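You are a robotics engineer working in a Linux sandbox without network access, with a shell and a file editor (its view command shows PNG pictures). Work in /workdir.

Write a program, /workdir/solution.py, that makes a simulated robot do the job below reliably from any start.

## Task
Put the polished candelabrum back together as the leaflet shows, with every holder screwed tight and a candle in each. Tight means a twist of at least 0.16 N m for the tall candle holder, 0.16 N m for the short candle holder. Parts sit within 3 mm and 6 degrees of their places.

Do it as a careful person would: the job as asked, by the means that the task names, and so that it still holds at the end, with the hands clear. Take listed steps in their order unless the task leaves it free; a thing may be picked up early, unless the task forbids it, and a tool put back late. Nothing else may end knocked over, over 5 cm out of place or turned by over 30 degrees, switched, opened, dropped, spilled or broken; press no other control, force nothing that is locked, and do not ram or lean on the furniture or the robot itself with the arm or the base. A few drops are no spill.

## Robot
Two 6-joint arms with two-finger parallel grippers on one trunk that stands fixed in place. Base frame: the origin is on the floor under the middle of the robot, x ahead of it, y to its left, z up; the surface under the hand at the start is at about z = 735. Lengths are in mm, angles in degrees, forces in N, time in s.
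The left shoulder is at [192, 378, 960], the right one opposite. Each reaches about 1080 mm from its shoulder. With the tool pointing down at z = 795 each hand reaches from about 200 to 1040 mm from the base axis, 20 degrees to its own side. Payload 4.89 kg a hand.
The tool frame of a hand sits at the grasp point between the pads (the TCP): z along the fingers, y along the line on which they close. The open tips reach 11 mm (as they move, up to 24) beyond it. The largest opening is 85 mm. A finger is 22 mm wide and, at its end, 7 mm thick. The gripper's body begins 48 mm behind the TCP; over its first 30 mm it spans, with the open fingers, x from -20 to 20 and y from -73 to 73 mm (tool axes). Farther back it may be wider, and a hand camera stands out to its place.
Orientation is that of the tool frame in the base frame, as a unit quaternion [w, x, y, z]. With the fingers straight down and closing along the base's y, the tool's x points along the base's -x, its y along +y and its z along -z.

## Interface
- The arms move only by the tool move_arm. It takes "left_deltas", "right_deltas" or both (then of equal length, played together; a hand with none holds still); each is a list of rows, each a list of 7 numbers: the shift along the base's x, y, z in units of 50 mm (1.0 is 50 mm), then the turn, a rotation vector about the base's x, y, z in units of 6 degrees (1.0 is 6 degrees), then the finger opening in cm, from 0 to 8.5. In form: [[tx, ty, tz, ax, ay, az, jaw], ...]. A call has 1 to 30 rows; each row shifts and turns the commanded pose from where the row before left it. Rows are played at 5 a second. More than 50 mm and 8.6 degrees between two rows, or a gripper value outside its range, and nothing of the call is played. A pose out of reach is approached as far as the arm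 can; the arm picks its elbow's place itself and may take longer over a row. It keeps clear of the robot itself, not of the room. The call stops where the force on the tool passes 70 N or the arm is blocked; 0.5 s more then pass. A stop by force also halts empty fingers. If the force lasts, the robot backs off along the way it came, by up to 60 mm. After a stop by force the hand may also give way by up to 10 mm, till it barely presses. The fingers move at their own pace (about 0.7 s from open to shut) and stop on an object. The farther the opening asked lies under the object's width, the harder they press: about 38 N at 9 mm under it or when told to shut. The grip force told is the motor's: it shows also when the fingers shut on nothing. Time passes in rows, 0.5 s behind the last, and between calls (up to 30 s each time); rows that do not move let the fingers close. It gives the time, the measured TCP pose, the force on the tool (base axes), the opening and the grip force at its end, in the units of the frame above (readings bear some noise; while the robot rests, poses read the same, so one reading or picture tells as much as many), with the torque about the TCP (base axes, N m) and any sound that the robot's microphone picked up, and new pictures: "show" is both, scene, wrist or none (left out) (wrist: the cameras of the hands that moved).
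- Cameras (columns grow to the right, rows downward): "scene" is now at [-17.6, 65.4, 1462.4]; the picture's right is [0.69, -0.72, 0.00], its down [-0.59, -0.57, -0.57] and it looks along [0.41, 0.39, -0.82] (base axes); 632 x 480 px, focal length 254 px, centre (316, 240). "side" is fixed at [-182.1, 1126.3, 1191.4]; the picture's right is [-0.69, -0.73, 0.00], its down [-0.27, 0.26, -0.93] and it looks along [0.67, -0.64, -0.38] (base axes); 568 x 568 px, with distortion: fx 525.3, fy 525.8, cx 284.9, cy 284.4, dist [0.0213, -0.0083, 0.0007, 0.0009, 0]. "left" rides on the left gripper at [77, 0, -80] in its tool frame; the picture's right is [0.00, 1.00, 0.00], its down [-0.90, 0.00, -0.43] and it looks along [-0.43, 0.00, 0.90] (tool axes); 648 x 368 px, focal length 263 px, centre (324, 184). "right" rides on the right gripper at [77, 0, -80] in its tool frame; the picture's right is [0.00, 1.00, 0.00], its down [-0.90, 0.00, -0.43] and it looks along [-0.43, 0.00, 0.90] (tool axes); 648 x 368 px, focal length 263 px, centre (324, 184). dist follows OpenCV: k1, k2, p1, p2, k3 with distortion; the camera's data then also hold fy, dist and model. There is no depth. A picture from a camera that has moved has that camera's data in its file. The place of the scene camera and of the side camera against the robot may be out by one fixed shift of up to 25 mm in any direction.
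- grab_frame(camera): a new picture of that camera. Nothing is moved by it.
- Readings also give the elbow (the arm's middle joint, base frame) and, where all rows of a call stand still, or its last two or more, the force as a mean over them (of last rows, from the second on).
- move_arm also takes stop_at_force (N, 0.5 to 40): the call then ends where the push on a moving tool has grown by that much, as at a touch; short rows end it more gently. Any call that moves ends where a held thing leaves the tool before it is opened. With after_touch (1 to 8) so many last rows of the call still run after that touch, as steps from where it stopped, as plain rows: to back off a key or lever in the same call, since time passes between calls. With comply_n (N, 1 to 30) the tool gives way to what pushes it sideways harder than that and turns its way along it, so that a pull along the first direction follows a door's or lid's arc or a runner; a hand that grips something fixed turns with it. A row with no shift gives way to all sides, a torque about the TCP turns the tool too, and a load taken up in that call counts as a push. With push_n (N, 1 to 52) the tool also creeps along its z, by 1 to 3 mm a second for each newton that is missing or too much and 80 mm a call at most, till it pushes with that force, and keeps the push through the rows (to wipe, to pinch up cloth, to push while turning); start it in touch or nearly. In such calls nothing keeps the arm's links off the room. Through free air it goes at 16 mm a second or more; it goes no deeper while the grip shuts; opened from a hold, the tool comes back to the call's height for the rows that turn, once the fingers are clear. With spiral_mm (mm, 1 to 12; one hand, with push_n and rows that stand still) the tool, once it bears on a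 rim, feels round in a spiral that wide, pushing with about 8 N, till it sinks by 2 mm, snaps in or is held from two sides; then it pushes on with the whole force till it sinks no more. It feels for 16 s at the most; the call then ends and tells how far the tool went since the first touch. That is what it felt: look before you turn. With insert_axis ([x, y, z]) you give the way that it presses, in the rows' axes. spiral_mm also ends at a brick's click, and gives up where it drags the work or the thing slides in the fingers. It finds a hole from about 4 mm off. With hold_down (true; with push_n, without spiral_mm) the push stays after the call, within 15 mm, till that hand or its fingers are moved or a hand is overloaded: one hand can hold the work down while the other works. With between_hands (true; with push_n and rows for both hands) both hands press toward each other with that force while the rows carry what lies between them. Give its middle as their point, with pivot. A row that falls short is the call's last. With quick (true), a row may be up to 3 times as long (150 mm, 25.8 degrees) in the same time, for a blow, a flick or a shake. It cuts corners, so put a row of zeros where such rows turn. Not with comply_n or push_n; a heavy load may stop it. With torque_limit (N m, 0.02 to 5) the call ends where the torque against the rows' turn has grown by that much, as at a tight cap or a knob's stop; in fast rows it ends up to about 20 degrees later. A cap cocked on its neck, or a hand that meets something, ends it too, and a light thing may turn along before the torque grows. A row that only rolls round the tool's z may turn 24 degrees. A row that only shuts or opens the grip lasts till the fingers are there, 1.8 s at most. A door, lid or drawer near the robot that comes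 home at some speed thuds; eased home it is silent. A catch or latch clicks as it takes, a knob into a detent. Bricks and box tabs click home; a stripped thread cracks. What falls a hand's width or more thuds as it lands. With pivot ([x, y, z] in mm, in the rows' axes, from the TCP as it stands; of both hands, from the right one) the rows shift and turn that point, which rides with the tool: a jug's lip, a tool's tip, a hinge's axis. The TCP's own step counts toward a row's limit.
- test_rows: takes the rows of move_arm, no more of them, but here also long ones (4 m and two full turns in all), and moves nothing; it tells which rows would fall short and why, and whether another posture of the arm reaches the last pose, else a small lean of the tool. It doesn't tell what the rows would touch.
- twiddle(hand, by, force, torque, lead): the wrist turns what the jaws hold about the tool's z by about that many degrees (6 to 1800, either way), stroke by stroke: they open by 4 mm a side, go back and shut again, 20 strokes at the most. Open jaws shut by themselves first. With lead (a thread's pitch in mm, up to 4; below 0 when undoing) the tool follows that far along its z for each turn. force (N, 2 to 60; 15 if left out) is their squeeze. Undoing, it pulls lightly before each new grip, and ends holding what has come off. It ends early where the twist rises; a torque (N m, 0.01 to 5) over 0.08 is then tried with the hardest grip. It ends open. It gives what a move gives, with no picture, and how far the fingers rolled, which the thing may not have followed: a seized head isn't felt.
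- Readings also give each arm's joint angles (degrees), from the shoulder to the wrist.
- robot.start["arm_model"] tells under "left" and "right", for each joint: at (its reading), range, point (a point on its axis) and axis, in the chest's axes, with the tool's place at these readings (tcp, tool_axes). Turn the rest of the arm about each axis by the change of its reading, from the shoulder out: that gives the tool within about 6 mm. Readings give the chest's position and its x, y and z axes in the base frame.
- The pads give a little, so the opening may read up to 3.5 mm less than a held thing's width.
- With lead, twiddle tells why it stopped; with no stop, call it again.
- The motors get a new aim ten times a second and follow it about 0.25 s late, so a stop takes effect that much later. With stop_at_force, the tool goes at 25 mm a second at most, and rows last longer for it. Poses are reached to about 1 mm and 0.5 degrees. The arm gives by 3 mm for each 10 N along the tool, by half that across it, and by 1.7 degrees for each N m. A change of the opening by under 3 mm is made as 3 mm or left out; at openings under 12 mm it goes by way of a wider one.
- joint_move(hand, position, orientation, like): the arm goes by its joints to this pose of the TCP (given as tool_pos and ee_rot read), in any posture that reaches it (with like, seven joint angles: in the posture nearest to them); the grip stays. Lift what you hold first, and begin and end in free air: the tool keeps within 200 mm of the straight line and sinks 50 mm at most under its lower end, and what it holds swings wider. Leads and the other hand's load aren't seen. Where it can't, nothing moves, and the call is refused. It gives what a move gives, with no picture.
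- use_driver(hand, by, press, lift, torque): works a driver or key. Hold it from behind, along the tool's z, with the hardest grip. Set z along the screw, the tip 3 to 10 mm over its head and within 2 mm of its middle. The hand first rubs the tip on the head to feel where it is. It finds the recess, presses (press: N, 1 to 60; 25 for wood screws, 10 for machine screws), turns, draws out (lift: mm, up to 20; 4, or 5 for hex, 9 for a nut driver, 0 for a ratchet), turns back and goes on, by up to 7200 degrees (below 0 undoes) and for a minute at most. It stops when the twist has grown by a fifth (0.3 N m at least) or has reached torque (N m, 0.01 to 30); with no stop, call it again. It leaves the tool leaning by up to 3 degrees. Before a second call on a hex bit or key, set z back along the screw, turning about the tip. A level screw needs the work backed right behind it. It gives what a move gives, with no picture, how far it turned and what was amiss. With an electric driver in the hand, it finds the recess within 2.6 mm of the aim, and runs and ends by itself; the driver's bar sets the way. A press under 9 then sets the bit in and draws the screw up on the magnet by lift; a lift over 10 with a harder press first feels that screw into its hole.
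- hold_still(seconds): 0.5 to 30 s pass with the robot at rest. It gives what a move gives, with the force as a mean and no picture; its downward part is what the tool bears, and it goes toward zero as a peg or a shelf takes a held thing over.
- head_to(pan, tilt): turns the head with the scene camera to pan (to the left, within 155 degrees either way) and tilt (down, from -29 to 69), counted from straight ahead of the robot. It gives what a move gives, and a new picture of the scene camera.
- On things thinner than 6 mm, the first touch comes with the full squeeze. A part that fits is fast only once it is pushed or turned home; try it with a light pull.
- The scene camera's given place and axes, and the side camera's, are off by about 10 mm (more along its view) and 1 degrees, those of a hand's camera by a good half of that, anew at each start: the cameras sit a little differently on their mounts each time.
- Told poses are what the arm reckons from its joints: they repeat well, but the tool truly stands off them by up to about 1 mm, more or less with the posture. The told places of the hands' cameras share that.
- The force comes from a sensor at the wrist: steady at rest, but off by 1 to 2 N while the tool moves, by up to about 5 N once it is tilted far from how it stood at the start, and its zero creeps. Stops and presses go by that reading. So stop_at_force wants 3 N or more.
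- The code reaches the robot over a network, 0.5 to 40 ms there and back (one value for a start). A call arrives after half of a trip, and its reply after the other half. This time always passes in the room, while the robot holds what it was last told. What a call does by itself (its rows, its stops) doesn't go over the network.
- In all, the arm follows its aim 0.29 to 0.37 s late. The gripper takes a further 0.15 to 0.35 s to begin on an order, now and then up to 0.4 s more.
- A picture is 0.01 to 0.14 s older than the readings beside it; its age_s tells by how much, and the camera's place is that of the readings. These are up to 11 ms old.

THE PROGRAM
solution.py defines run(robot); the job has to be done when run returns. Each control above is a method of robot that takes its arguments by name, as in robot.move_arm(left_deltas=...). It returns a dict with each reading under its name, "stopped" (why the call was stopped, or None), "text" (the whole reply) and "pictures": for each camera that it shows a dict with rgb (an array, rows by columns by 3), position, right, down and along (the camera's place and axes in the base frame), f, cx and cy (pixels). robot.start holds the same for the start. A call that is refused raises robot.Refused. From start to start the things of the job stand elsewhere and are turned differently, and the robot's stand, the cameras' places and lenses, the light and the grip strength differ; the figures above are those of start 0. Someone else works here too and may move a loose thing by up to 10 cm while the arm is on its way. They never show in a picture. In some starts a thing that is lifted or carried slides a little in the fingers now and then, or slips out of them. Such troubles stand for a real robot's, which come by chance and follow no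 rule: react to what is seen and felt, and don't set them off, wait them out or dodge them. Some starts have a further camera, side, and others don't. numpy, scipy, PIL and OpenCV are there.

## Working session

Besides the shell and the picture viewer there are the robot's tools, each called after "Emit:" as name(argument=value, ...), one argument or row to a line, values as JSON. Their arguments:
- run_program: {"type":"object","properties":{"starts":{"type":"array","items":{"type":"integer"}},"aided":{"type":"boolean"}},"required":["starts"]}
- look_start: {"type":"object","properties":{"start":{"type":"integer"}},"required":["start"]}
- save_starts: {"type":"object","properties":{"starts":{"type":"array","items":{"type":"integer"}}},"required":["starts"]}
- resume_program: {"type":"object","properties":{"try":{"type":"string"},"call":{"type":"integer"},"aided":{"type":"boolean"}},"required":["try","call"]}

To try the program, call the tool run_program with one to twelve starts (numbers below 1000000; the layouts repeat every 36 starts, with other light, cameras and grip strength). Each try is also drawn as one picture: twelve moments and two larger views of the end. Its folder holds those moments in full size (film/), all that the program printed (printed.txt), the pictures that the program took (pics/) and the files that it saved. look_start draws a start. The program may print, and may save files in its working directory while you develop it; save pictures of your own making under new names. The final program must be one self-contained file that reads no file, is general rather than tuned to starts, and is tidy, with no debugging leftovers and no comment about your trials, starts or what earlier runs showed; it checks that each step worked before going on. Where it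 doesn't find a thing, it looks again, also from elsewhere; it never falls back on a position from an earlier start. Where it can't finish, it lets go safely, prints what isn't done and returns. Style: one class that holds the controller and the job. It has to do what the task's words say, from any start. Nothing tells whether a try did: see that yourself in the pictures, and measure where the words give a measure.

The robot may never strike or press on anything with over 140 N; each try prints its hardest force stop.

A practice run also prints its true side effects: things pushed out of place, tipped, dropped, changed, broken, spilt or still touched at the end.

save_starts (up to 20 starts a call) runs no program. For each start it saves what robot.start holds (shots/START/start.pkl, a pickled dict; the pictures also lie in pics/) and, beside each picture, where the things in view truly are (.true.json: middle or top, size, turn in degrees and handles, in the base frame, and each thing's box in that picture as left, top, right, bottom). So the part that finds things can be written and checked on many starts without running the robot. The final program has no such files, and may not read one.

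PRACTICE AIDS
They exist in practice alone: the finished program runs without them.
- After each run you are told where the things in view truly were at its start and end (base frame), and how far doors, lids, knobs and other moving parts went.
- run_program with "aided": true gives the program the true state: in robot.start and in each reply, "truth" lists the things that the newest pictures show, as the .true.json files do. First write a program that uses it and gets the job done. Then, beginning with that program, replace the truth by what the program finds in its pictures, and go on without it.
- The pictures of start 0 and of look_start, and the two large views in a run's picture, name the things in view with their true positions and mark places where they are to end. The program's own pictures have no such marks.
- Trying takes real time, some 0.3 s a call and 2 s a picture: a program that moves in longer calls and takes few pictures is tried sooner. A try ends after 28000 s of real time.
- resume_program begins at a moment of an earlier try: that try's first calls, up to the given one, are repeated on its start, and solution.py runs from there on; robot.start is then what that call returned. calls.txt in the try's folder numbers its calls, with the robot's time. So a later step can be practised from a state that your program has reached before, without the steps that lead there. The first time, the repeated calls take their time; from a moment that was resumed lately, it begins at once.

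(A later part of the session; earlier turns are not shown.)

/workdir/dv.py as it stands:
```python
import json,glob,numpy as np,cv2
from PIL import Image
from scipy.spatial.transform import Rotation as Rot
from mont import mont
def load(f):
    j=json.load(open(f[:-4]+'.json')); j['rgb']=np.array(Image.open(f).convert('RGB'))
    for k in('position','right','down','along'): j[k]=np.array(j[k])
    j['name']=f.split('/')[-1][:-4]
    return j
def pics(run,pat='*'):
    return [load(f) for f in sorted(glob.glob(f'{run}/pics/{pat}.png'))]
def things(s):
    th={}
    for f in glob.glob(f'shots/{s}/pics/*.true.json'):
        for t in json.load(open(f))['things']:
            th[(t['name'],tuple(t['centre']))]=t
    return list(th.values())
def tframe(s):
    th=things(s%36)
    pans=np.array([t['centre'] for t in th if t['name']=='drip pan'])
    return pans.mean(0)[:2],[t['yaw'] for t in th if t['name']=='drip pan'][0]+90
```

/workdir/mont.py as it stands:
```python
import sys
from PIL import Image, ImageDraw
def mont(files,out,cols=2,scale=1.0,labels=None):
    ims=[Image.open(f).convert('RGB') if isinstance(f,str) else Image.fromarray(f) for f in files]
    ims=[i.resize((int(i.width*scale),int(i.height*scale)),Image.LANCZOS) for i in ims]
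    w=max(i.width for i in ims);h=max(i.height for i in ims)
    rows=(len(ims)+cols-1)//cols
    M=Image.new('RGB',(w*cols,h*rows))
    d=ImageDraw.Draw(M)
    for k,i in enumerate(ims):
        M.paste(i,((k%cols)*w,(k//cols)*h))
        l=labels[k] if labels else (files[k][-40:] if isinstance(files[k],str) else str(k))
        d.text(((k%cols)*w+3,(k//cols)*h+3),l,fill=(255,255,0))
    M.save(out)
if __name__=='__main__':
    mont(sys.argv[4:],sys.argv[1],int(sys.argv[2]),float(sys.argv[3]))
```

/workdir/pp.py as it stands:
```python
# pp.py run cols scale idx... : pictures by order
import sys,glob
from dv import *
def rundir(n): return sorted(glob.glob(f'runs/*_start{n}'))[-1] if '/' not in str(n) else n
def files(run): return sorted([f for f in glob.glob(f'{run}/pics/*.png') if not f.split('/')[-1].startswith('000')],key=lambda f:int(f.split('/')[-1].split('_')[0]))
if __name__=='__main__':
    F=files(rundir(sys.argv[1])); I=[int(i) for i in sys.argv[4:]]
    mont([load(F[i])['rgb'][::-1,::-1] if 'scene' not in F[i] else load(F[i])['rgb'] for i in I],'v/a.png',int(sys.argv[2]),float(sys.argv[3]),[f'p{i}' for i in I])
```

Emit:
run_program(
  starts=[4128,4129,4130,4131,4132,4133,4134,4135,4136,4137,4138,4139],
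)

```text
start 4128: the program ran to its end; ended at 1959 s after 622 calls; force stops 0; side effects: none; picture: runs/051_start4128/film.png
truly, at the start (base frame, mm): fluted column middle [596.0, 138.0, 764.0], turned -29.0 degrees; round collar middle [682.0, -249.0, 753.0], turned -22.0 degrees; candelabrum branch middle [917.0, 100.0, 766.0], turned 71.0 degrees; drip pan middle [457.0, -87.0, 758.0], turned -135.0 degrees; drip pan middle [397.0, -147.0, 758.0], turned -135.0 degrees; drip pan middle [518.0, -147.0, 758.0], turned -135.0 degrees; drip pan middle [457.0, -207.0, 758.0], turned -135.0 degrees; ivory candle middle [670.0, -179.0, 793.0], turned -135.0 degrees; ivory candle middle [627.0, -221.0, 793.0], turned -135.0 degrees; ivory candle middle [585.0, -264.0, 793.0], turned -135.0 degrees; ivory candle middle [542.0, -306.0, 793.0], turned -135.0 degrees; ivory candle middle [500.0, -349.0, 793.0], turned -135.0 degrees; tall candle holder middle [561.0, -90.0, 757.0], turned -122.0 degrees; short candle holder middle [723.0, 178.0, 762.0], turned -45.0 degrees; short candle holder middle [782.0, 216.0, 758.0], turned -179.0 degrees; short candle holder middle [820.0, 259.0, 758.0], turned -44.0 degrees
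truly, at the end (base frame, mm): fluted column middle [652.0, -18.0, 802.0], turned -25.0 degrees; round collar middle [652.0, -18.0, 841.0], turned -22.0 degrees; candelabrum branch middle [652.0, -18.0, 858.0], turned 45.0 degrees; drip pan middle [587.0, 47.0, 876.0], turned -135.0 degrees; drip pan middle [717.0, -83.0, 876.0], turned -135.0 degrees; drip pan middle [717.0, 46.0, 876.0], turned -135.0 degrees; drip pan middle [587.0, -82.0, 876.0], turned -135.0 degrees; ivory candle middle [718.0, 46.0, 940.0], turned -135.0 degrees; ivory candle middle [587.0, 47.0, 940.0], turned -135.0 degrees; ivory candle middle [586.0, -83.0, 940.0], turned -135.0 degrees; ivory candle middle [716.0, -84.0, 940.0], turned -135.0 degrees; ivory candle middle [651.0, -18.0, 955.0], turned -135.0 degrees; tall candle holder middle [652.0, -18.0, 901.0], turned -140.0 degrees; short candle holder middle [718.0, 46.0, 893.0], turned -68.0 degrees; short candle holder middle [587.0, -83.0, 893.0], turned 34.0 degrees; short candle holder middle [717.0, -84.0, 893.0], turned 71.0 degrees
The candelabrum is put together.

start 4129: the program ran to its end; ended at 1769 s after 545 calls; force stops 0; side effects: none; picture: runs/051_start4129/film.png
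truly, at the start (base frame, mm): fluted column middle [643.0, 77.0, 772.0], turned -180.0 degrees; round collar middle [832.0, -86.0, 753.0], turned -127.0 degrees; candelabrum branch middle [967.0, 85.0, 766.0], turned 92.0 degrees; drip pan middle [528.0, -87.0, 758.0], turned -135.0 degrees; drip pan middle [468.0, -147.0, 758.0], turned -135.0 degrees; drip pan middle [588.0, -147.0, 758.0], turned -135.0 degrees; drip pan middle [528.0, -207.0, 758.0], turned -135.0 degrees; ivory candle middle [740.0, -179.0, 793.0], turned -135.0 degrees; ivory candle middle [698.0, -221.0, 793.0], turned -135.0 degrees; ivory candle middle [656.0, -263.0, 793.0], turned -135.0 degrees; ivory candle middle [613.0, -306.0, 793.0], turned -135.0 degrees; ivory candle middle [571.0, -348.0, 793.0], turned -135.0 degrees; tall candle holder middle [541.0, -279.0, 757.0], turned 133.0 degrees; short candle holder middle [793.0, 179.0, 762.0], turned -45.0 degrees; short candle holder middle [846.0, 232.0, 762.0], turned -45.0 degrees; short candle holder middle [899.0, 285.0, 762.0], turned -45.0 degrees
truly, at the end (base frame, mm): fluted column middle [724.0, -20.0, 802.0], turned -179.0 degrees; round collar middle [723.0, -21.0, 841.0], turned -123.0 degrees; candelabrum branch middle [723.0, -21.0, 858.0], turned 135.0 degrees; drip pan middle [658.0, 44.0, 876.0], turned -135.0 degrees; drip pan middle [789.0, -86.0, 876.0], turned -135.0 degrees; drip pan middle [789.0, 44.0, 876.0], turned -135.0 degrees; drip pan middle [658.0, -86.0, 876.0], turned -135.0 degrees; ivory candle middle [789.0, 44.0, 940.0], turned -135.0 degrees; ivory candle middle [658.0, 44.0, 940.0], turned -135.0 degrees; ivory candle middle [658.0, -86.0, 940.0], turned -135.0 degrees; ivory candle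 middle [788.0, -85.0, 940.0], turned -135.0 degrees; ivory candle middle [724.0, -21.0, 955.0], turned -136.0 degrees; tall candle holder middle [723.0, -20.0, 901.0], turned 56.0 degrees; short candle holder middle [788.0, 44.0, 893.0], turned -72.0 degrees; short candle holder middle [658.0, 45.0, 893.0], turned -73.0 degrees; short candle holder middle [658.0, -85.0, 893.0], turned -76.0 degrees
The candelabrum is put together.

start 4130: the program ran to its end; ended at 1702 s after 546 calls; force stops 0; side effects: none; picture: runs/051_start4130/film.png
truly, at the start (base frame, mm): fluted column middle [321.0, 326.0, 772.0], turned 27.0 degrees; round collar middle [655.0, 356.0, 745.0], turned 9.0 degrees; candelabrum branch middle [551.0, 668.0, 766.0], turned 70.0 degrees; drip pan middle [335.0, 262.0, 758.0], turned -90.0 degrees; drip pan middle [335.0, 177.0, 758.0], turned -90.0 degrees; drip pan middle [420.0, 262.0, 758.0], turned -90.0 degrees; drip pan middle [420.0, 177.0, 758.0], turned -90.0 degrees; ivory candle middle [550.0, 347.0, 793.0], turned -90.0 degrees; ivory candle middle [550.0, 287.0, 793.0], turned -90.0 degrees; ivory candle middle [550.0, 227.0, 793.0], turned -90.0 degrees; ivory candle middle [550.0, 167.0, 793.0], turned -90.0 degrees; ivory candle middle [550.0, 107.0, 793.0], turned -90.0 degrees; tall candle holder middle [438.0, 350.0, 757.0], turned 50.0 degrees; short candle holder middle [335.0, 637.0, 762.0], turned 0.0 degrees; short candle holder middle [297.0, 576.0, 758.0], turned 179.0 degrees; short candle holder middle [305.0, 815.0, 758.0], turned 163.0 degrees
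truly, at the end (base frame, mm): fluted column middle [425.0, 448.0, 802.0], turned 29.0 degrees; round collar middle [425.0, 448.0, 841.0], turned 27.0 degrees; candelabrum branch middle [425.0, 448.0, 858.0], turned 90.0 degrees; drip pan middle [425.0, 540.0, 876.0], turned -60.0 degrees; drip pan middle [424.0, 356.0, 876.0], turned -90.0 degrees; drip pan middle [518.0, 447.0, 876.0], turned -75.0 degrees; drip pan middle [332.0, 448.0, 876.0], turned -45.0 degrees; ivory candle middle [517.0, 448.0, 940.0], turned -97.0 degrees; ivory candle middle [425.0, 540.0, 940.0], turned -60.0 degrees; ivory candle middle [334.0, 448.0, 940.0], turned -45.0 degrees; ivory candle middle [425.0, 355.0, 940.0], turned -75.0 degrees; ivory candle middle [425.0, 447.0, 955.0], turned -60.0 degrees; tall candle holder middle [425.0, 447.0, 901.0], turned -74.0 degrees; short candle holder middle [517.0, 448.0, 893.0], turned -36.0 degrees; short candle holder middle [425.0, 356.0, 893.0], turned 99.0 degrees; short candle holder middle [333.0, 448.0, 893.0], turned 105.0 degrees
The candelabrum is put together.

start 4131: the program ran to its end; ended at 1595 s after 518 calls; force stops 0; side effects: none; picture: runs/051_start4131/film.png
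truly, at the start (base frame, mm): fluted column middle [395.0, 279.0, 772.0], turned -62.0 degrees; round collar middle [649.0, 196.0, 745.0], turned 104.0 degrees; candelabrum branch middle [537.0, 702.0, 766.0], turned -71.0 degrees; drip pan middle [335.0, 212.0, 758.0], turned -90.0 degrees; drip pan middle [335.0, 127.0, 758.0], turned -90.0 degrees; drip pan middle [420.0, 212.0, 758.0], turned -90.0 degrees; drip pan middle [420.0, 127.0, 758.0], turned -90.0 degrees; ivory candle middle [550.0, 297.0, 793.0], turned -90.0 degrees; ivory candle middle [550.0, 237.0, 793.0], turned -90.0 degrees; ivory candle middle [550.0, 177.0, 793.0], turned -90.0 degrees; ivory candle middle [550.0, 117.0, 793.0], turned -90.0 degrees; ivory candle middle [550.0, 57.0, 793.0], turned -90.0 degrees; tall candle holder middle [660.0, 422.0, 749.0], turned -172.0 degrees; short candle holder middle [307.0, 524.0, 758.0], turned 167.0 degrees; short candle holder middle [272.0, 651.0, 754.0], turned -143.0 degrees; short candle holder middle [335.0, 737.0, 762.0], turned 0.0 degrees
truly, at the end (base frame, mm): fluted column middle [426.0, 398.0, 802.0], turned -60.0 degrees; round collar middle [426.0, 398.0, 841.0], turned 120.0 degrees; candelabrum branch middle [426.0, 398.0, 858.0], turned -90.0 degrees; drip pan middle [333.0, 397.0, 876.0], turned -90.0 degrees; drip pan middle [518.0, 398.0, 876.0], turned -91.0 degrees; drip pan middle [426.0, 490.0, 876.0], turned -75.0 degrees; drip pan middle [426.0, 305.0, 876.0], turned -45.0 degrees; ivory candle middle [425.0, 490.0, 940.0], turned -90.0 degrees; ivory candle middle [334.0, 398.0, 940.0], turned -60.0 degrees; ivory candle middle [426.0, 306.0, 940.0], turned -90.0 degrees; ivory candle middle [518.0, 397.0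, 940.0], turned -76.0 degrees; ivory candle middle [426.0, 398.0, 955.0], turned -60.0 degrees; tall candle holder middle [426.0, 397.0, 901.0], turned -160.0 degrees; short candle holder middle [518.0, 398.0, 893.0], turned 126.0 degrees; short candle holder middle [334.0, 397.0, 893.0], turned -167.0 degrees; short candle holder middle [426.0, 306.0, 893.0], turned -23.0 degrees
The candelabrum is put together.

start 4132: the program ran to its end; ended at 2013 s after 647 calls; force stops 0; side effects: none; picture: runs/051_start4132/film.png
truly, at the start (base frame, mm): fluted column middle [689.0, 172.0, 772.0], turned -158.0 degrees; round collar middle [588.0, 128.0, 748.0], turned -144.0 degrees; candelabrum branch middle [952.0, 132.0, 766.0], turned 77.0 degrees; drip pan middle [493.0, -52.0, 758.0], turned -135.0 degrees; drip pan middle [433.0, -112.0, 758.0], turned -135.0 degrees; drip pan middle [553.0, -112.0, 758.0], turned -135.0 degrees; drip pan middle [493.0, -172.0, 758.0], turned -135.0 degrees; ivory candle middle [705.0, -144.0, 793.0], turned -135.0 degrees; ivory candle middle [663.0, -186.0, 793.0], turned -135.0 degrees; ivory candle middle [620.0, -228.0, 793.0], turned -135.0 degrees; ivory candle middle [578.0, -271.0, 793.0], turned -135.0 degrees; ivory candle middle [535.0, -313.0, 793.0], turned -135.0 degrees; tall candle holder middle [644.0, -95.0, 757.0], turned -4.0 degrees; short candle holder middle [736.0, 246.0, 758.0], turned 63.0 degrees; short candle holder middle [792.0, 261.0, 758.0], turned 177.0 degrees; short candle holder middle [824.0, 310.0, 758.0], turned -130.0 degrees
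truly, at the end (base frame, mm): fluted column middle [688.0, 16.0, 802.0], turned -159.0 degrees; round collar middle [689.0, 15.0, 841.0], turned -153.0 degrees; candelabrum branch middle [688.0, 16.0, 858.0], turned 135.0 degrees; drip pan middle [622.0, 81.0, 876.0], turned -136.0 degrees; drip pan middle [752.0, -49.0, 876.0], turned -134.0 degrees; drip pan middle [754.0, 80.0, 876.0], turned -136.0 degrees; drip pan middle [623.0, -49.0, 876.0], turned -135.0 degrees; ivory candle middle [753.0, 80.0, 940.0], turned -135.0 degrees; ivory candle middle [623.0, 81.0, 940.0], turned -135.0 degrees; ivory candle middle [623.0, -49.0, 940.0], turned -136.0 degrees; ivory candle middle [753.0, -50.0, 940.0], turned -135.0 degrees; ivory candle middle [688.0, 16.0, 955.0], turned -135.0 degrees; tall candle holder middle [688.0, 16.0, 901.0], turned 91.0 degrees; short candle holder middle [753.0, 81.0, 893.0], turned 83.0 degrees; short candle holder middle [623.0, 81.0, 893.0], turned 50.0 degrees; short candle holder middle [623.0, -49.0, 893.0], turned 119.0 degrees
The candelabrum is put together.

start 4133: the program ran to its end; ended at 1969 s after 625 calls; force stops 0; side effects: none; picture: runs/051_start4133/film.png
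truly, at the start (base frame, mm): fluted column middle [645.0, -90.0, 772.0], turned 137.0 degrees; round collar middle [836.0, -180.0, 750.0], turned 36.0 degrees; candelabrum branch middle [1004.0, 46.0, 766.0], turned -43.0 degrees; drip pan middle [528.0, -87.0, 758.0], turned -135.0 degrees; drip pan middle [468.0, -147.0, 758.0], turned -135.0 degrees; drip pan middle [588.0, -147.0, 758.0], turned -135.0 degrees; drip pan middle [528.0, -207.0, 758.0], turned -135.0 degrees; ivory candle middle [740.0, -179.0, 793.0], turned -135.0 degrees; ivory candle middle [698.0, -221.0, 793.0], turned -135.0 degrees; ivory candle middle [656.0, -263.0, 793.0], turned -135.0 degrees; ivory candle middle [613.0, -306.0, 793.0], turned -135.0 degrees; ivory candle middle [571.0, -348.0, 793.0], turned -135.0 degrees; tall candle holder middle [784.0, -240.0, 752.0], turned -50.0 degrees; short candle holder middle [887.0, 144.0, 758.0], turned 131.0 degrees; short candle holder middle [896.0, 282.0, 758.0], turned -81.0 degrees; short candle holder middle [924.0, 192.0, 758.0], turned -17.0 degrees
truly, at the end (base frame, mm): fluted column middle [723.0, -20.0, 802.0], turned 138.0 degrees; round collar middle [723.0, -20.0, 841.0], turned 13.0 degrees; candelabrum branch middle [722.0, -19.0, 858.0], turned -45.0 degrees; drip pan middle [658.0, 46.0, 876.0], turned -136.0 degrees; drip pan middle [787.0, -85.0, 876.0], turned -136.0 degrees; drip pan middle [788.0, 45.0, 876.0], turned -136.0 degrees; drip pan middle [657.0, -84.0, 876.0], turned -136.0 degrees; ivory candle middle [787.0, 45.0, 940.0], turned -135.0 degrees; ivory candle middle [658.0, 46.0, 940.0], turned -135.0 degrees; ivory candle middle [657.0, -84.0, 940.0], turned -135.0 degrees; ivory candle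 middle [787.0, -85.0, 940.0], turned -135.0 degrees; ivory candle middle [722.0, -20.0, 955.0], turned -135.0 degrees; tall candle holder middle [722.0, -20.0, 901.0], turned 91.0 degrees; short candle holder middle [657.0, -84.0, 893.0], turned 39.0 degrees; short candle holder middle [658.0, 46.0, 893.0], turned 53.0 degrees; short candle holder middle [787.0, -85.0, 893.0], turned 63.0 degrees
The candelabrum is put together.

start 4134: the program ran to its end; ended at 1827 s after 573 calls; force stops 0; side effects: none; picture: runs/051_start4134/film.png
truly, at the start (base frame, mm): fluted column middle [614.0, 191.0, 772.0], turned -151.0 degrees; round collar middle [664.0, 279.0, 746.0], turned -1.0 degrees; candelabrum branch middle [912.0, 216.0, 766.0], turned -36.0 degrees; drip pan middle [493.0, 19.0, 758.0], turned -135.0 degrees; drip pan middle [433.0, -41.0, 758.0], turned -135.0 degrees; drip pan middle [553.0, -41.0, 758.0], turned -135.0 degrees; drip pan middle [493.0, -101.0, 758.0], turned -135.0 degrees; ivory candle middle [705.0, -73.0, 793.0], turned -135.0 degrees; ivory candle middle [663.0, -115.0, 793.0], turned -135.0 degrees; ivory candle middle [620.0, -158.0, 793.0], turned -135.0 degrees; ivory candle middle [578.0, -200.0, 793.0], turned -135.0 degrees; ivory candle middle [535.0, -243.0, 793.0], turned -135.0 degrees; tall candle holder middle [881.0, -106.0, 749.0], turned -46.0 degrees; short candle holder middle [746.0, 318.0, 758.0], turned 137.0 degrees; short candle holder middle [789.0, 356.0, 758.0], turned 48.0 degrees; short candle holder middle [864.0, 390.0, 762.0], turned -45.0 degrees
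truly, at the end (base frame, mm): fluted column middle [689.0, 87.0, 802.0], turned -150.0 degrees; round collar middle [689.0, 88.0, 841.0], turned -1.0 degrees; candelabrum branch middle [689.0, 87.0, 858.0], turned -44.0 degrees; drip pan middle [624.0, 151.0, 876.0], turned -135.0 degrees; drip pan middle [754.0, 24.0, 876.0], turned -134.0 degrees; drip pan middle [753.0, 153.0, 876.0], turned -134.0 degrees; drip pan middle [624.0, 23.0, 876.0], turned -135.0 degrees; ivory candle middle [753.0, 152.0, 940.0], turned -135.0 degrees; ivory candle middle [623.0, 152.0, 940.0], turned -135.0 degrees; ivory candle middle [625.0, 22.0, 940.0], turned -135.0 degrees; ivory candle middle [754.0, 23.0, 940.0], turned -135.0 degrees; ivory candle middle [688.0, 88.0, 955.0], turned -135.0 degrees; tall candle holder middle [688.0, 87.0, 901.0], turned 133.0 degrees; short candle holder middle [623.0, 152.0, 893.0], turned 35.0 degrees; short candle holder middle [624.0, 22.0, 893.0], turned 73.0 degrees; short candle holder middle [753.0, 153.0, 893.0], turned -70.0 degrees
The candelabrum is put together.

start 4135: the program ran to its end; ended at 1779 s after 566 calls; force stops 0; side effects: none; picture: runs/051_start4135/film.png
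truly, at the start (base frame, mm): fluted column middle [440.0, 364.0, 772.0], turned 156.0 degrees; round collar middle [439.0, 217.0, 753.0], turned 52.0 degrees; candelabrum branch middle [530.0, 762.0, 766.0], turned 88.0 degrees; drip pan middle [285.0, 312.0, 758.0], turned -90.0 degrees; drip pan middle [285.0, 227.0, 758.0], turned -90.0 degrees; drip pan middle [370.0, 312.0, 758.0], turned -90.0 degrees; drip pan middle [370.0, 227.0, 758.0], turned -90.0 degrees; ivory candle middle [500.0, 397.0, 793.0], turned -90.0 degrees; ivory candle middle [500.0, 337.0, 793.0], turned -90.0 degrees; ivory candle middle [500.0, 277.0, 793.0], turned -90.0 degrees; ivory candle middle [500.0, 217.0, 793.0], turned -90.0 degrees; ivory candle middle [500.0, 157.0, 793.0], turned -90.0 degrees; tall candle holder middle [547.0, 201.0, 756.0], turned 63.0 degrees; short candle holder middle [258.0, 694.0, 758.0], turned 118.0 degrees; short candle holder middle [285.0, 762.0, 762.0], turned 0.0 degrees; short candle holder middle [327.0, 816.0, 758.0], turned 179.0 degrees
truly, at the end (base frame, mm): fluted column middle [376.0, 500.0, 802.0], turned -124.0 degrees; round collar middle [376.0, 500.0, 841.0], turned -154.0 degrees; candelabrum branch middle [376.0, 499.0, 858.0], turned 91.0 degrees; drip pan middle [375.0, 591.0, 876.0], turned -73.0 degrees; drip pan middle [377.0, 408.0, 876.0], turned -89.0 degrees; drip pan middle [468.0, 500.0, 876.0], turned -74.0 degrees; drip pan middle [285.0, 498.0, 876.0], turned -28.0 degrees; ivory candle middle [467.0, 500.0, 940.0], turned -90.0 degrees; ivory candle middle [375.0, 591.0, 940.0], turned -45.0 degrees; ivory candle middle [284.0, 499.0, 940.0], turned -45.0 degrees; ivory candle middle [377.0, 407.0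, 940.0], turned -59.0 degrees; ivory candle middle [376.0, 498.0, 955.0], turned -45.0 degrees; tall candle holder middle [376.0, 499.0, 901.0], turned -76.0 degrees; short candle holder middle [284.0, 498.0, 893.0], turned -33.0 degrees; short candle holder middle [468.0, 500.0, 893.0], turned -24.0 degrees; short candle holder middle [375.0, 591.0, 893.0], turned 73.0 degrees
The candelabrum is put together.

start 4136: the program ran to its end; ended at 1754 s after 587 calls; force stops 0; side effects: none; picture: runs/051_start4136/film.png
truly, at the start (base frame, mm): fluted column middle [485.0, 248.0, 772.0], turned -56.0 degrees; round collar middle [648.0, 408.0, 753.0], turned -50.0 degrees; candelabrum branch middle [633.0, 611.0, 766.0], turned 78.0 degrees; drip pan middle [435.0, 162.0, 758.0], turned -90.0 degrees; drip pan middle [435.0, 77.0, 758.0], turned -90.0 degrees; drip pan middle [520.0, 162.0, 758.0], turned -90.0 degrees; drip pan middle [520.0, 77.0, 758.0], turned -90.0 degrees; ivory candle middle [650.0, 247.0, 793.0], turned -90.0 degrees; ivory candle middle [650.0, 187.0, 793.0], turned -90.0 degrees; ivory candle middle [650.0, 127.0, 793.0], turned -90.0 degrees; ivory candle middle [650.0, 67.0, 793.0], turned -90.0 degrees; ivory candle middle [650.0, 7.0, 793.0], turned -90.0 degrees; tall candle holder middle [720.0, 213.0, 752.0], turned -20.0 degrees; short candle holder middle [407.0, 508.0, 758.0], turned -8.0 degrees; short candle holder middle [475.0, 601.0, 758.0], turned 153.0 degrees; short candle holder middle [424.0, 709.0, 758.0], turned 8.0 degrees
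truly, at the end (base frame, mm): fluted column middle [526.0, 347.0, 802.0], turned -60.0 degrees; round collar middle [526.0, 347.0, 841.0], turned -50.0 degrees; candelabrum branch middle [525.0, 347.0, 858.0], turned 90.0 degrees; drip pan middle [527.0, 439.0, 876.0], turned -60.0 degrees; drip pan middle [525.0, 256.0, 876.0], turned -75.0 degrees; drip pan middle [618.0, 346.0, 876.0], turned -90.0 degrees; drip pan middle [433.0, 347.0, 876.0], turned -75.0 degrees; ivory candle middle [618.0, 347.0, 940.0], turned -90.0 degrees; ivory candle middle [526.0, 439.0, 940.0], turned -60.0 degrees; ivory candle middle [434.0, 349.0, 940.0], turned -75.0 degrees; ivory candle middle [525.0, 255.0, 940.0], turned -89.0 degrees; ivory candle middle [525.0, 347.0, 955.0], turned -60.0 degrees; tall candle holder middle [525.0, 347.0, 901.0], turned -84.0 degrees; short candle holder middle [525.0, 255.0, 893.0], turned 20.0 degrees; short candle holder middle [433.0, 348.0, 893.0], turned 115.0 degrees; short candle holder middle [526.0, 439.0, 893.0], turned 41.0 degrees
The candelabrum is put together.

start 4137: the program ran to its end; ended at 1763 s after 536 calls; force stops 0; side effects: none; picture: runs/051_start4137/film.png
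truly, at the start (base frame, mm): fluted column middle [574.0, -66.0, 772.0], turned 164.0 degrees; round collar middle [833.0, -120.0, 753.0], turned 54.0 degrees; candelabrum branch middle [989.0, 23.0, 766.0], turned 139.0 degrees; drip pan middle [493.0, -193.0, 758.0], turned -135.0 degrees; drip pan middle [433.0, -253.0, 758.0], turned -135.0 degrees; drip pan middle [553.0, -253.0, 758.0], turned -135.0 degrees; drip pan middle [493.0, -313.0, 758.0], turned -135.0 degrees; ivory candle middle [705.0, -285.0, 793.0], turned -135.0 degrees; ivory candle middle [663.0, -327.0, 793.0], turned -135.0 degrees; ivory candle middle [620.0, -370.0, 793.0], turned -135.0 degrees; ivory candle middle [578.0, -412.0, 793.0], turned -135.0 degrees; ivory candle middle [535.0, -454.0, 793.0], turned -135.0 degrees; tall candle holder middle [587.0, -321.0, 757.0], turned -33.0 degrees; short candle holder middle [758.0, 72.0, 762.0], turned -45.0 degrees; short candle holder middle [811.0, 125.0, 762.0], turned -45.0 degrees; short candle holder middle [864.0, 179.0, 762.0], turned -45.0 degrees
truly, at the end (base frame, mm): fluted column middle [689.0, -124.0, 802.0], turned 164.0 degrees; round collar middle [689.0, -124.0, 841.0], turned 109.0 degrees; candelabrum branch middle [688.0, -124.0, 858.0], turned 135.0 degrees; drip pan middle [623.0, -58.0, 876.0], turned -135.0 degrees; drip pan middle [754.0, -189.0, 876.0], turned -135.0 degrees; drip pan middle [753.0, -59.0, 876.0], turned -135.0 degrees; drip pan middle [623.0, -188.0, 876.0], turned -135.0 degrees; ivory candle middle [753.0, -59.0, 940.0], turned -135.0 degrees; ivory candle middle [623.0, -58.0, 940.0], turned -135.0 degrees; ivory candle middle [623.0, -189.0, 940.0], turned -135.0 degrees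; ivory candle middle [753.0, -189.0, 940.0], turned -135.0 degrees; ivory candle middle [689.0, -124.0, 955.0], turned -135.0 degrees; tall candle holder middle [689.0, -124.0, 901.0], turned -139.0 degrees; short candle holder middle [753.0, -59.0, 893.0], turned -87.0 degrees; short candle holder middle [623.0, -59.0, 893.0], turned -86.0 degrees; short candle holder middle [623.0, -189.0, 893.0], turned -77.0 degrees
The candelabrum is put together.

start 4138: the program ran to its end; ended at 1804 s after 613 calls; force stops 0; side effects: none; picture: runs/051_start4138/film.png
truly, at the start (base frame, mm): fluted column middle [748.0, 430.0, 764.0], turned 4.0 degrees; round collar middle [382.0, 228.0, 750.0], turned 20.0 degrees; candelabrum branch middle [595.0, 622.0, 766.0], turned -45.0 degrees; drip pan middle [435.0, 162.0, 758.0], turned -90.0 degrees; drip pan middle [435.0, 77.0, 758.0], turned -90.0 degrees; drip pan middle [520.0, 162.0, 758.0], turned -90.0 degrees; drip pan middle [520.0, 77.0, 758.0], turned -90.0 degrees; ivory candle middle [650.0, 247.0, 793.0], turned -90.0 degrees; ivory candle middle [650.0, 187.0, 793.0], turned -90.0 degrees; ivory candle middle [650.0, 127.0, 793.0], turned -90.0 degrees; ivory candle middle [650.0, 67.0, 793.0], turned -90.0 degrees; ivory candle middle [650.0, 7.0, 793.0], turned -90.0 degrees; tall candle holder middle [720.0, 294.0, 752.0], turned -35.0 degrees; short candle holder middle [406.0, 466.0, 758.0], turned 81.0 degrees; short candle holder middle [435.0, 612.0, 762.0], turned 0.0 degrees; short candle holder middle [409.0, 721.0, 758.0], turned -138.0 degrees
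truly, at the end (base frame, mm): fluted column middle [526.0, 347.0, 802.0], turned 5.0 degrees; round collar middle [526.0, 347.0, 841.0], turned 111.0 degrees; candelabrum branch middle [526.0, 347.0, 858.0], turned 0.0 degrees; drip pan middle [525.0, 439.0, 876.0], turned -45.0 degrees; drip pan middle [526.0, 256.0, 876.0], turned -75.0 degrees; drip pan middle [618.0, 347.0, 876.0], turned -90.0 degrees; drip pan middle [434.0, 346.0, 876.0], turned -75.0 degrees; ivory candle middle [617.0, 347.0, 940.0], turned -90.0 degrees; ivory candle middle [525.0, 439.0, 940.0], turned -60.0 degrees; ivory candle middle [434.0, 347.0, 940.0], turned -75.0 degrees; ivory candle middle [526.0, 254.0, 940.0], turned -90.0 degrees; ivory candle middle [525.0, 346.0, 955.0], turned -60.0 degrees; tall candle holder middle [525.0, 347.0, 901.0], turned -71.0 degrees; short candle holder middle [434.0, 347.0, 893.0], turned -59.0 degrees; short candle holder middle [618.0, 347.0, 893.0], turned -43.0 degrees; short candle holder middle [526.0, 255.0, 893.0], turned 161.0 degrees
The candelabrum is put together.

start 4139: the program ran to its end; ended at 1734 s after 558 calls; force stops 0; side effects: none; picture: runs/051_start4139/film.png
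truly, at the start (base frame, mm): fluted column middle [542.0, 41.0, 772.0], turned -145.0 degrees; round collar middle [731.0, -349.0, 753.0], turned 106.0 degrees; candelabrum branch middle [771.0, 231.0, 766.0], turned -126.0 degrees; drip pan middle [585.0, -238.0, 758.0], turned -90.0 degrees; drip pan middle [585.0, -323.0, 758.0], turned -90.0 degrees; drip pan middle [670.0, -238.0, 758.0], turned -90.0 degrees; drip pan middle [670.0, -323.0, 758.0], turned -90.0 degrees; ivory candle middle [800.0, -153.0, 793.0], turned -90.0 degrees; ivory candle middle [800.0, -213.0, 793.0], turned -90.0 degrees; ivory candle middle [800.0, -273.0, 793.0], turned -90.0 degrees; ivory candle middle [800.0, -333.0, 793.0], turned -90.0 degrees; ivory candle middle [800.0, -393.0, 793.0], turned -90.0 degrees; tall candle holder middle [616.0, -144.0, 757.0], turned 58.0 degrees; short candle holder middle [585.0, 137.0, 762.0], turned 0.0 degrees; short candle holder middle [548.0, 206.0, 757.0], turned -175.0 degrees; short candle holder middle [578.0, 326.0, 758.0], turned -152.0 degrees
truly, at the end (base frame, mm): fluted column middle [678.0, -53.0, 802.0], turned -148.0 degrees; round collar middle [677.0, -53.0, 841.0], turned 105.0 degrees; candelabrum branch middle [677.0, -53.0, 858.0], turned 179.0 degrees; drip pan middle [679.0, 39.0, 876.0], turned -106.0 degrees; drip pan middle [676.0, -144.0, 876.0], turned -90.0 degrees; drip pan middle [769.0, -55.0, 876.0], turned -91.0 degrees; drip pan middle [585.0, -51.0, 876.0], turned -91.0 degrees; ivory candle middle [769.0, -55.0, 940.0], turned -90.0 degrees; ivory candle middle [679.0, 39.0, 940.0], turned -75.0 degrees; ivory candle middle [586.0, -51.0, 940.0], turned -75.0 degrees; ivory candle middle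 [676.0, -144.0, 940.0], turned -90.0 degrees; ivory candle middle [677.0, -52.0, 955.0], turned -91.0 degrees; tall candle holder middle [677.0, -52.0, 901.0], turned -75.0 degrees; short candle holder middle [769.0, -54.0, 893.0], turned -43.0 degrees; short candle holder middle [679.0, 39.0, 893.0], turned 109.0 degrees; short candle holder middle [585.0, -51.0, 893.0], turned 113.0 degrees
The candelabrum is put together.
```

```bash
cd /workdir && cmp solution.py final_v3.py && echo same && python3 -m py_compile solution.py && wc -l solution.py && cat t74.py && for r in 049 050 051; do echo "== $r"; python3 t74.py $r; cp v/a.png v/end_$r.png; done
```

```text
same
1920 solution.py
"""end views of a clean run, and where it searched the table again"""
import sys,glob,json,numpy as np,cv2
from pp import files
from dv import load
from mont import mont
ims=[];names=[]
for d in sorted(glob.glob(f'runs/{sys.argv[1]}_*')):
    F=files(d); Z=[]
    for f in F:
        j=json.load(open(f[:-4]+'.json')); Z.append((j['position'][2],j['along'][2]))
    high=[z>1015 and a<-0.75 for z,a in Z]; runs=[]; i=21
    while i<len(F):
        k=i
        while k<len(F) and high[k]: k+=1
        if k-i>=6: runs.append((i,k-i))
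        i=k+1
    print(d[5:],len(F),'searches at',runs)
    v=load(F[-2])['rgb'][::-1,::-1]; ims.append(np.ascontiguousarray(v[20:330,170:480])); names.append(d.split('start')[1])
mont(ims,'v/a.png',4,1.0,names)
== 049
049_start4104 137 searches at []
049_start4105 129 searches at []
049_start4106 148 searches at []
049_start4107 137 searches at []
049_start4108 147 searches at []
049_start4109 138 searches at []
049_start4110 138 searches at []
049_start4111 172 searches at [(28, 7), (67, 7)]
049_start4112 146 searches at []
049_start4113 149 searches at [(23, 6)]
049_start4114 146 searches at []
049_start4115 147 searches at []
== 050
050_start4116 143 searches at []
050_start4117 141 searches at []
050_start4118 170 searches at [(28, 7), (99, 7)]
050_start4119 156 searches at [(48, 7), (110, 7)]
050_start4120 157 searches at [(47, 7)]
050_start4121 157 searches at [(23, 7)]
050_start4122 140 searches at []
050_start4123 145 searches at [(45, 7)]
050_start4124 157 searches at [(95, 6)]
050_start4125 144 searches at []
050_start4126 149 searches at []
050_start4127 137 searches at []
== 051
051_start4128 143 searches at []
051_start4129 137 searches at []
051_start4130 137 searches at []
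051_start4131 131 searches at []
051_start4132 151 searches at []
051_start4133 149 searches at []
051_start4134 138 searches at []
051_start4135 135 searches at []
051_start4136 146 searches at []
051_start4137 138 searches at [(29, 6)]
051_start4138 157 searches at []
051_start4139 135 searches at []
```

View /workdir/v/end_050.png

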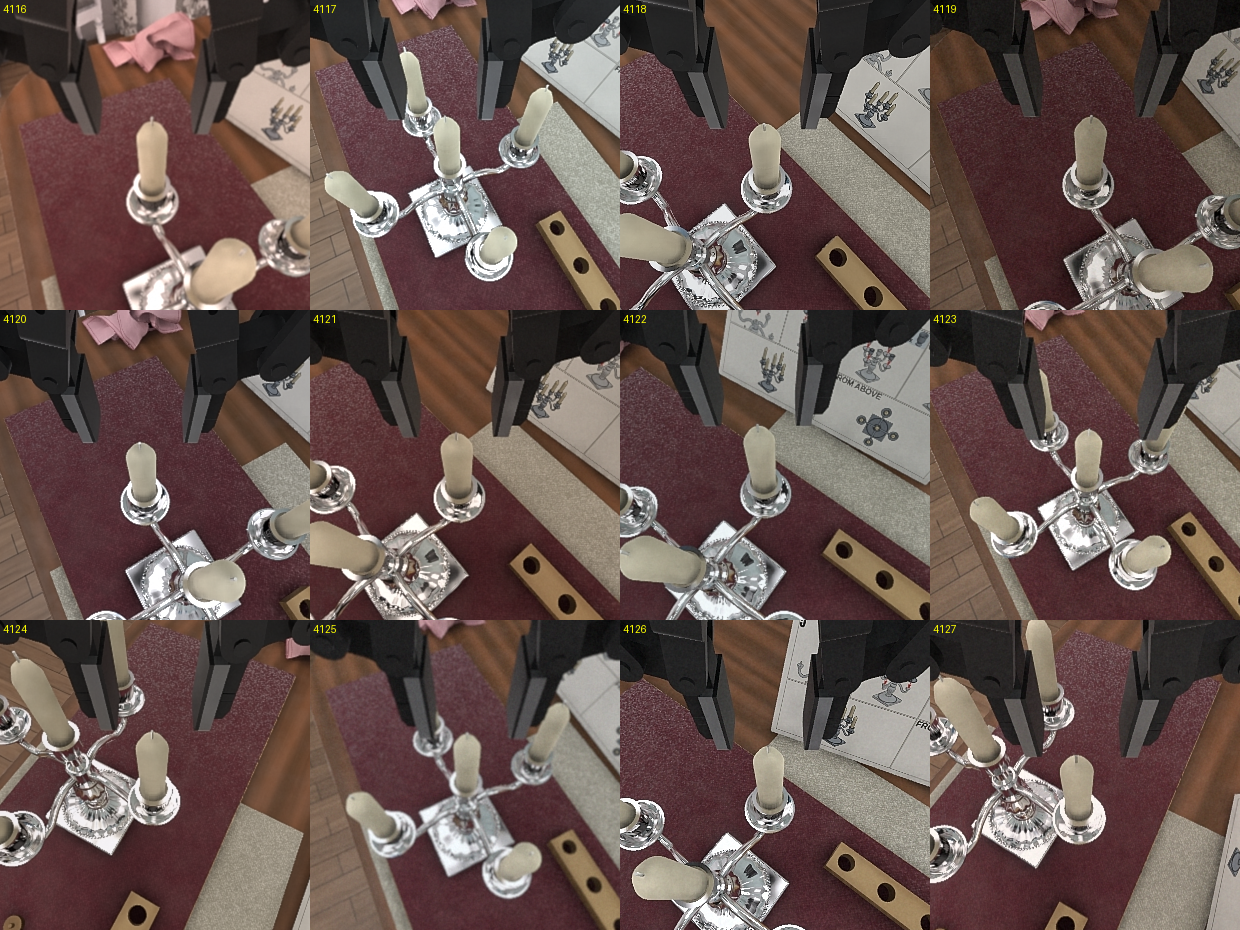

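View /workdir/v/end_051.png

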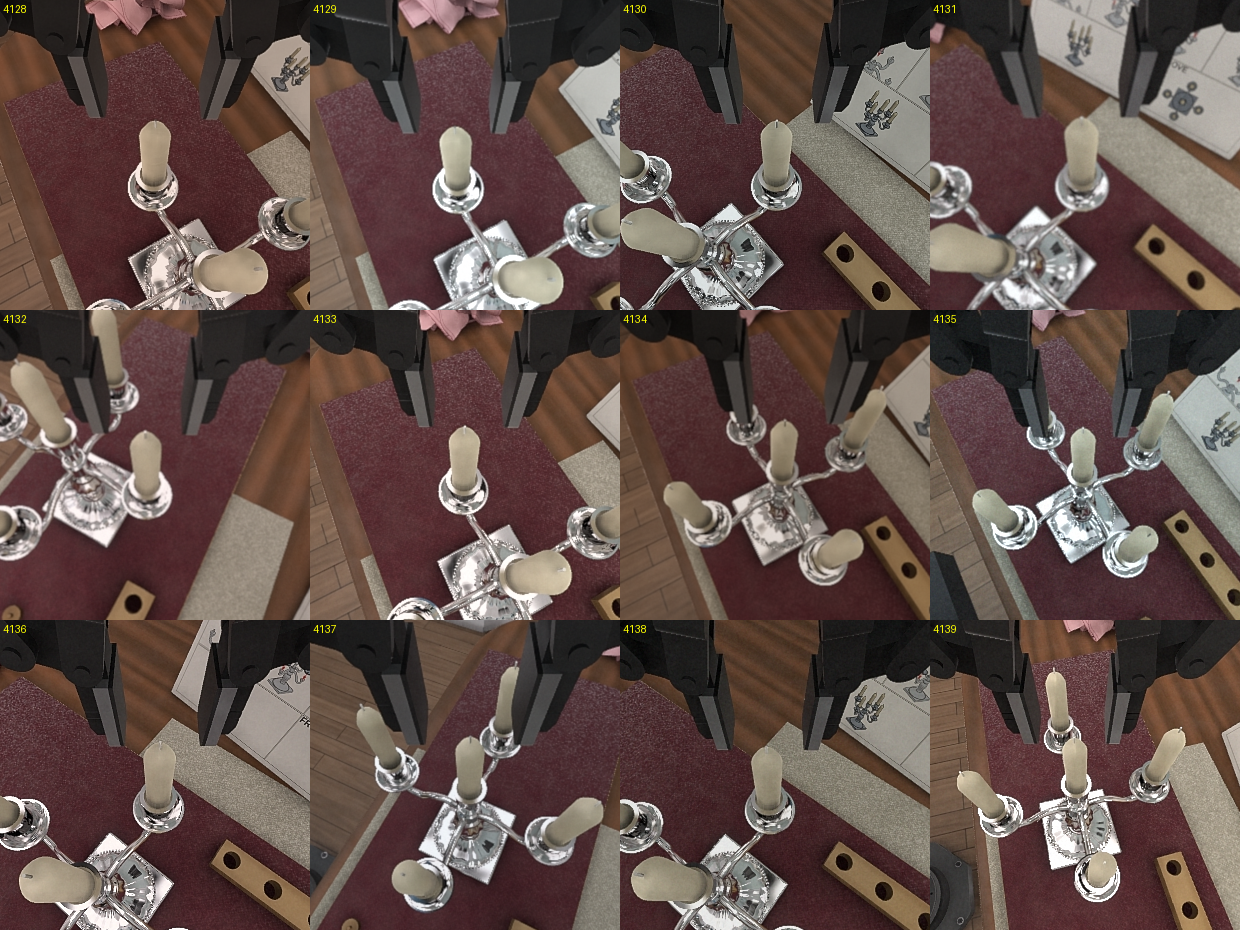

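```bash
cd /workdir && cat runs/049_*/printed.txt runs/050_*/printed.txt runs/051_*/printed.txt | sort | uniq -c
```

```text
     36 The candelabrum is put together.
```

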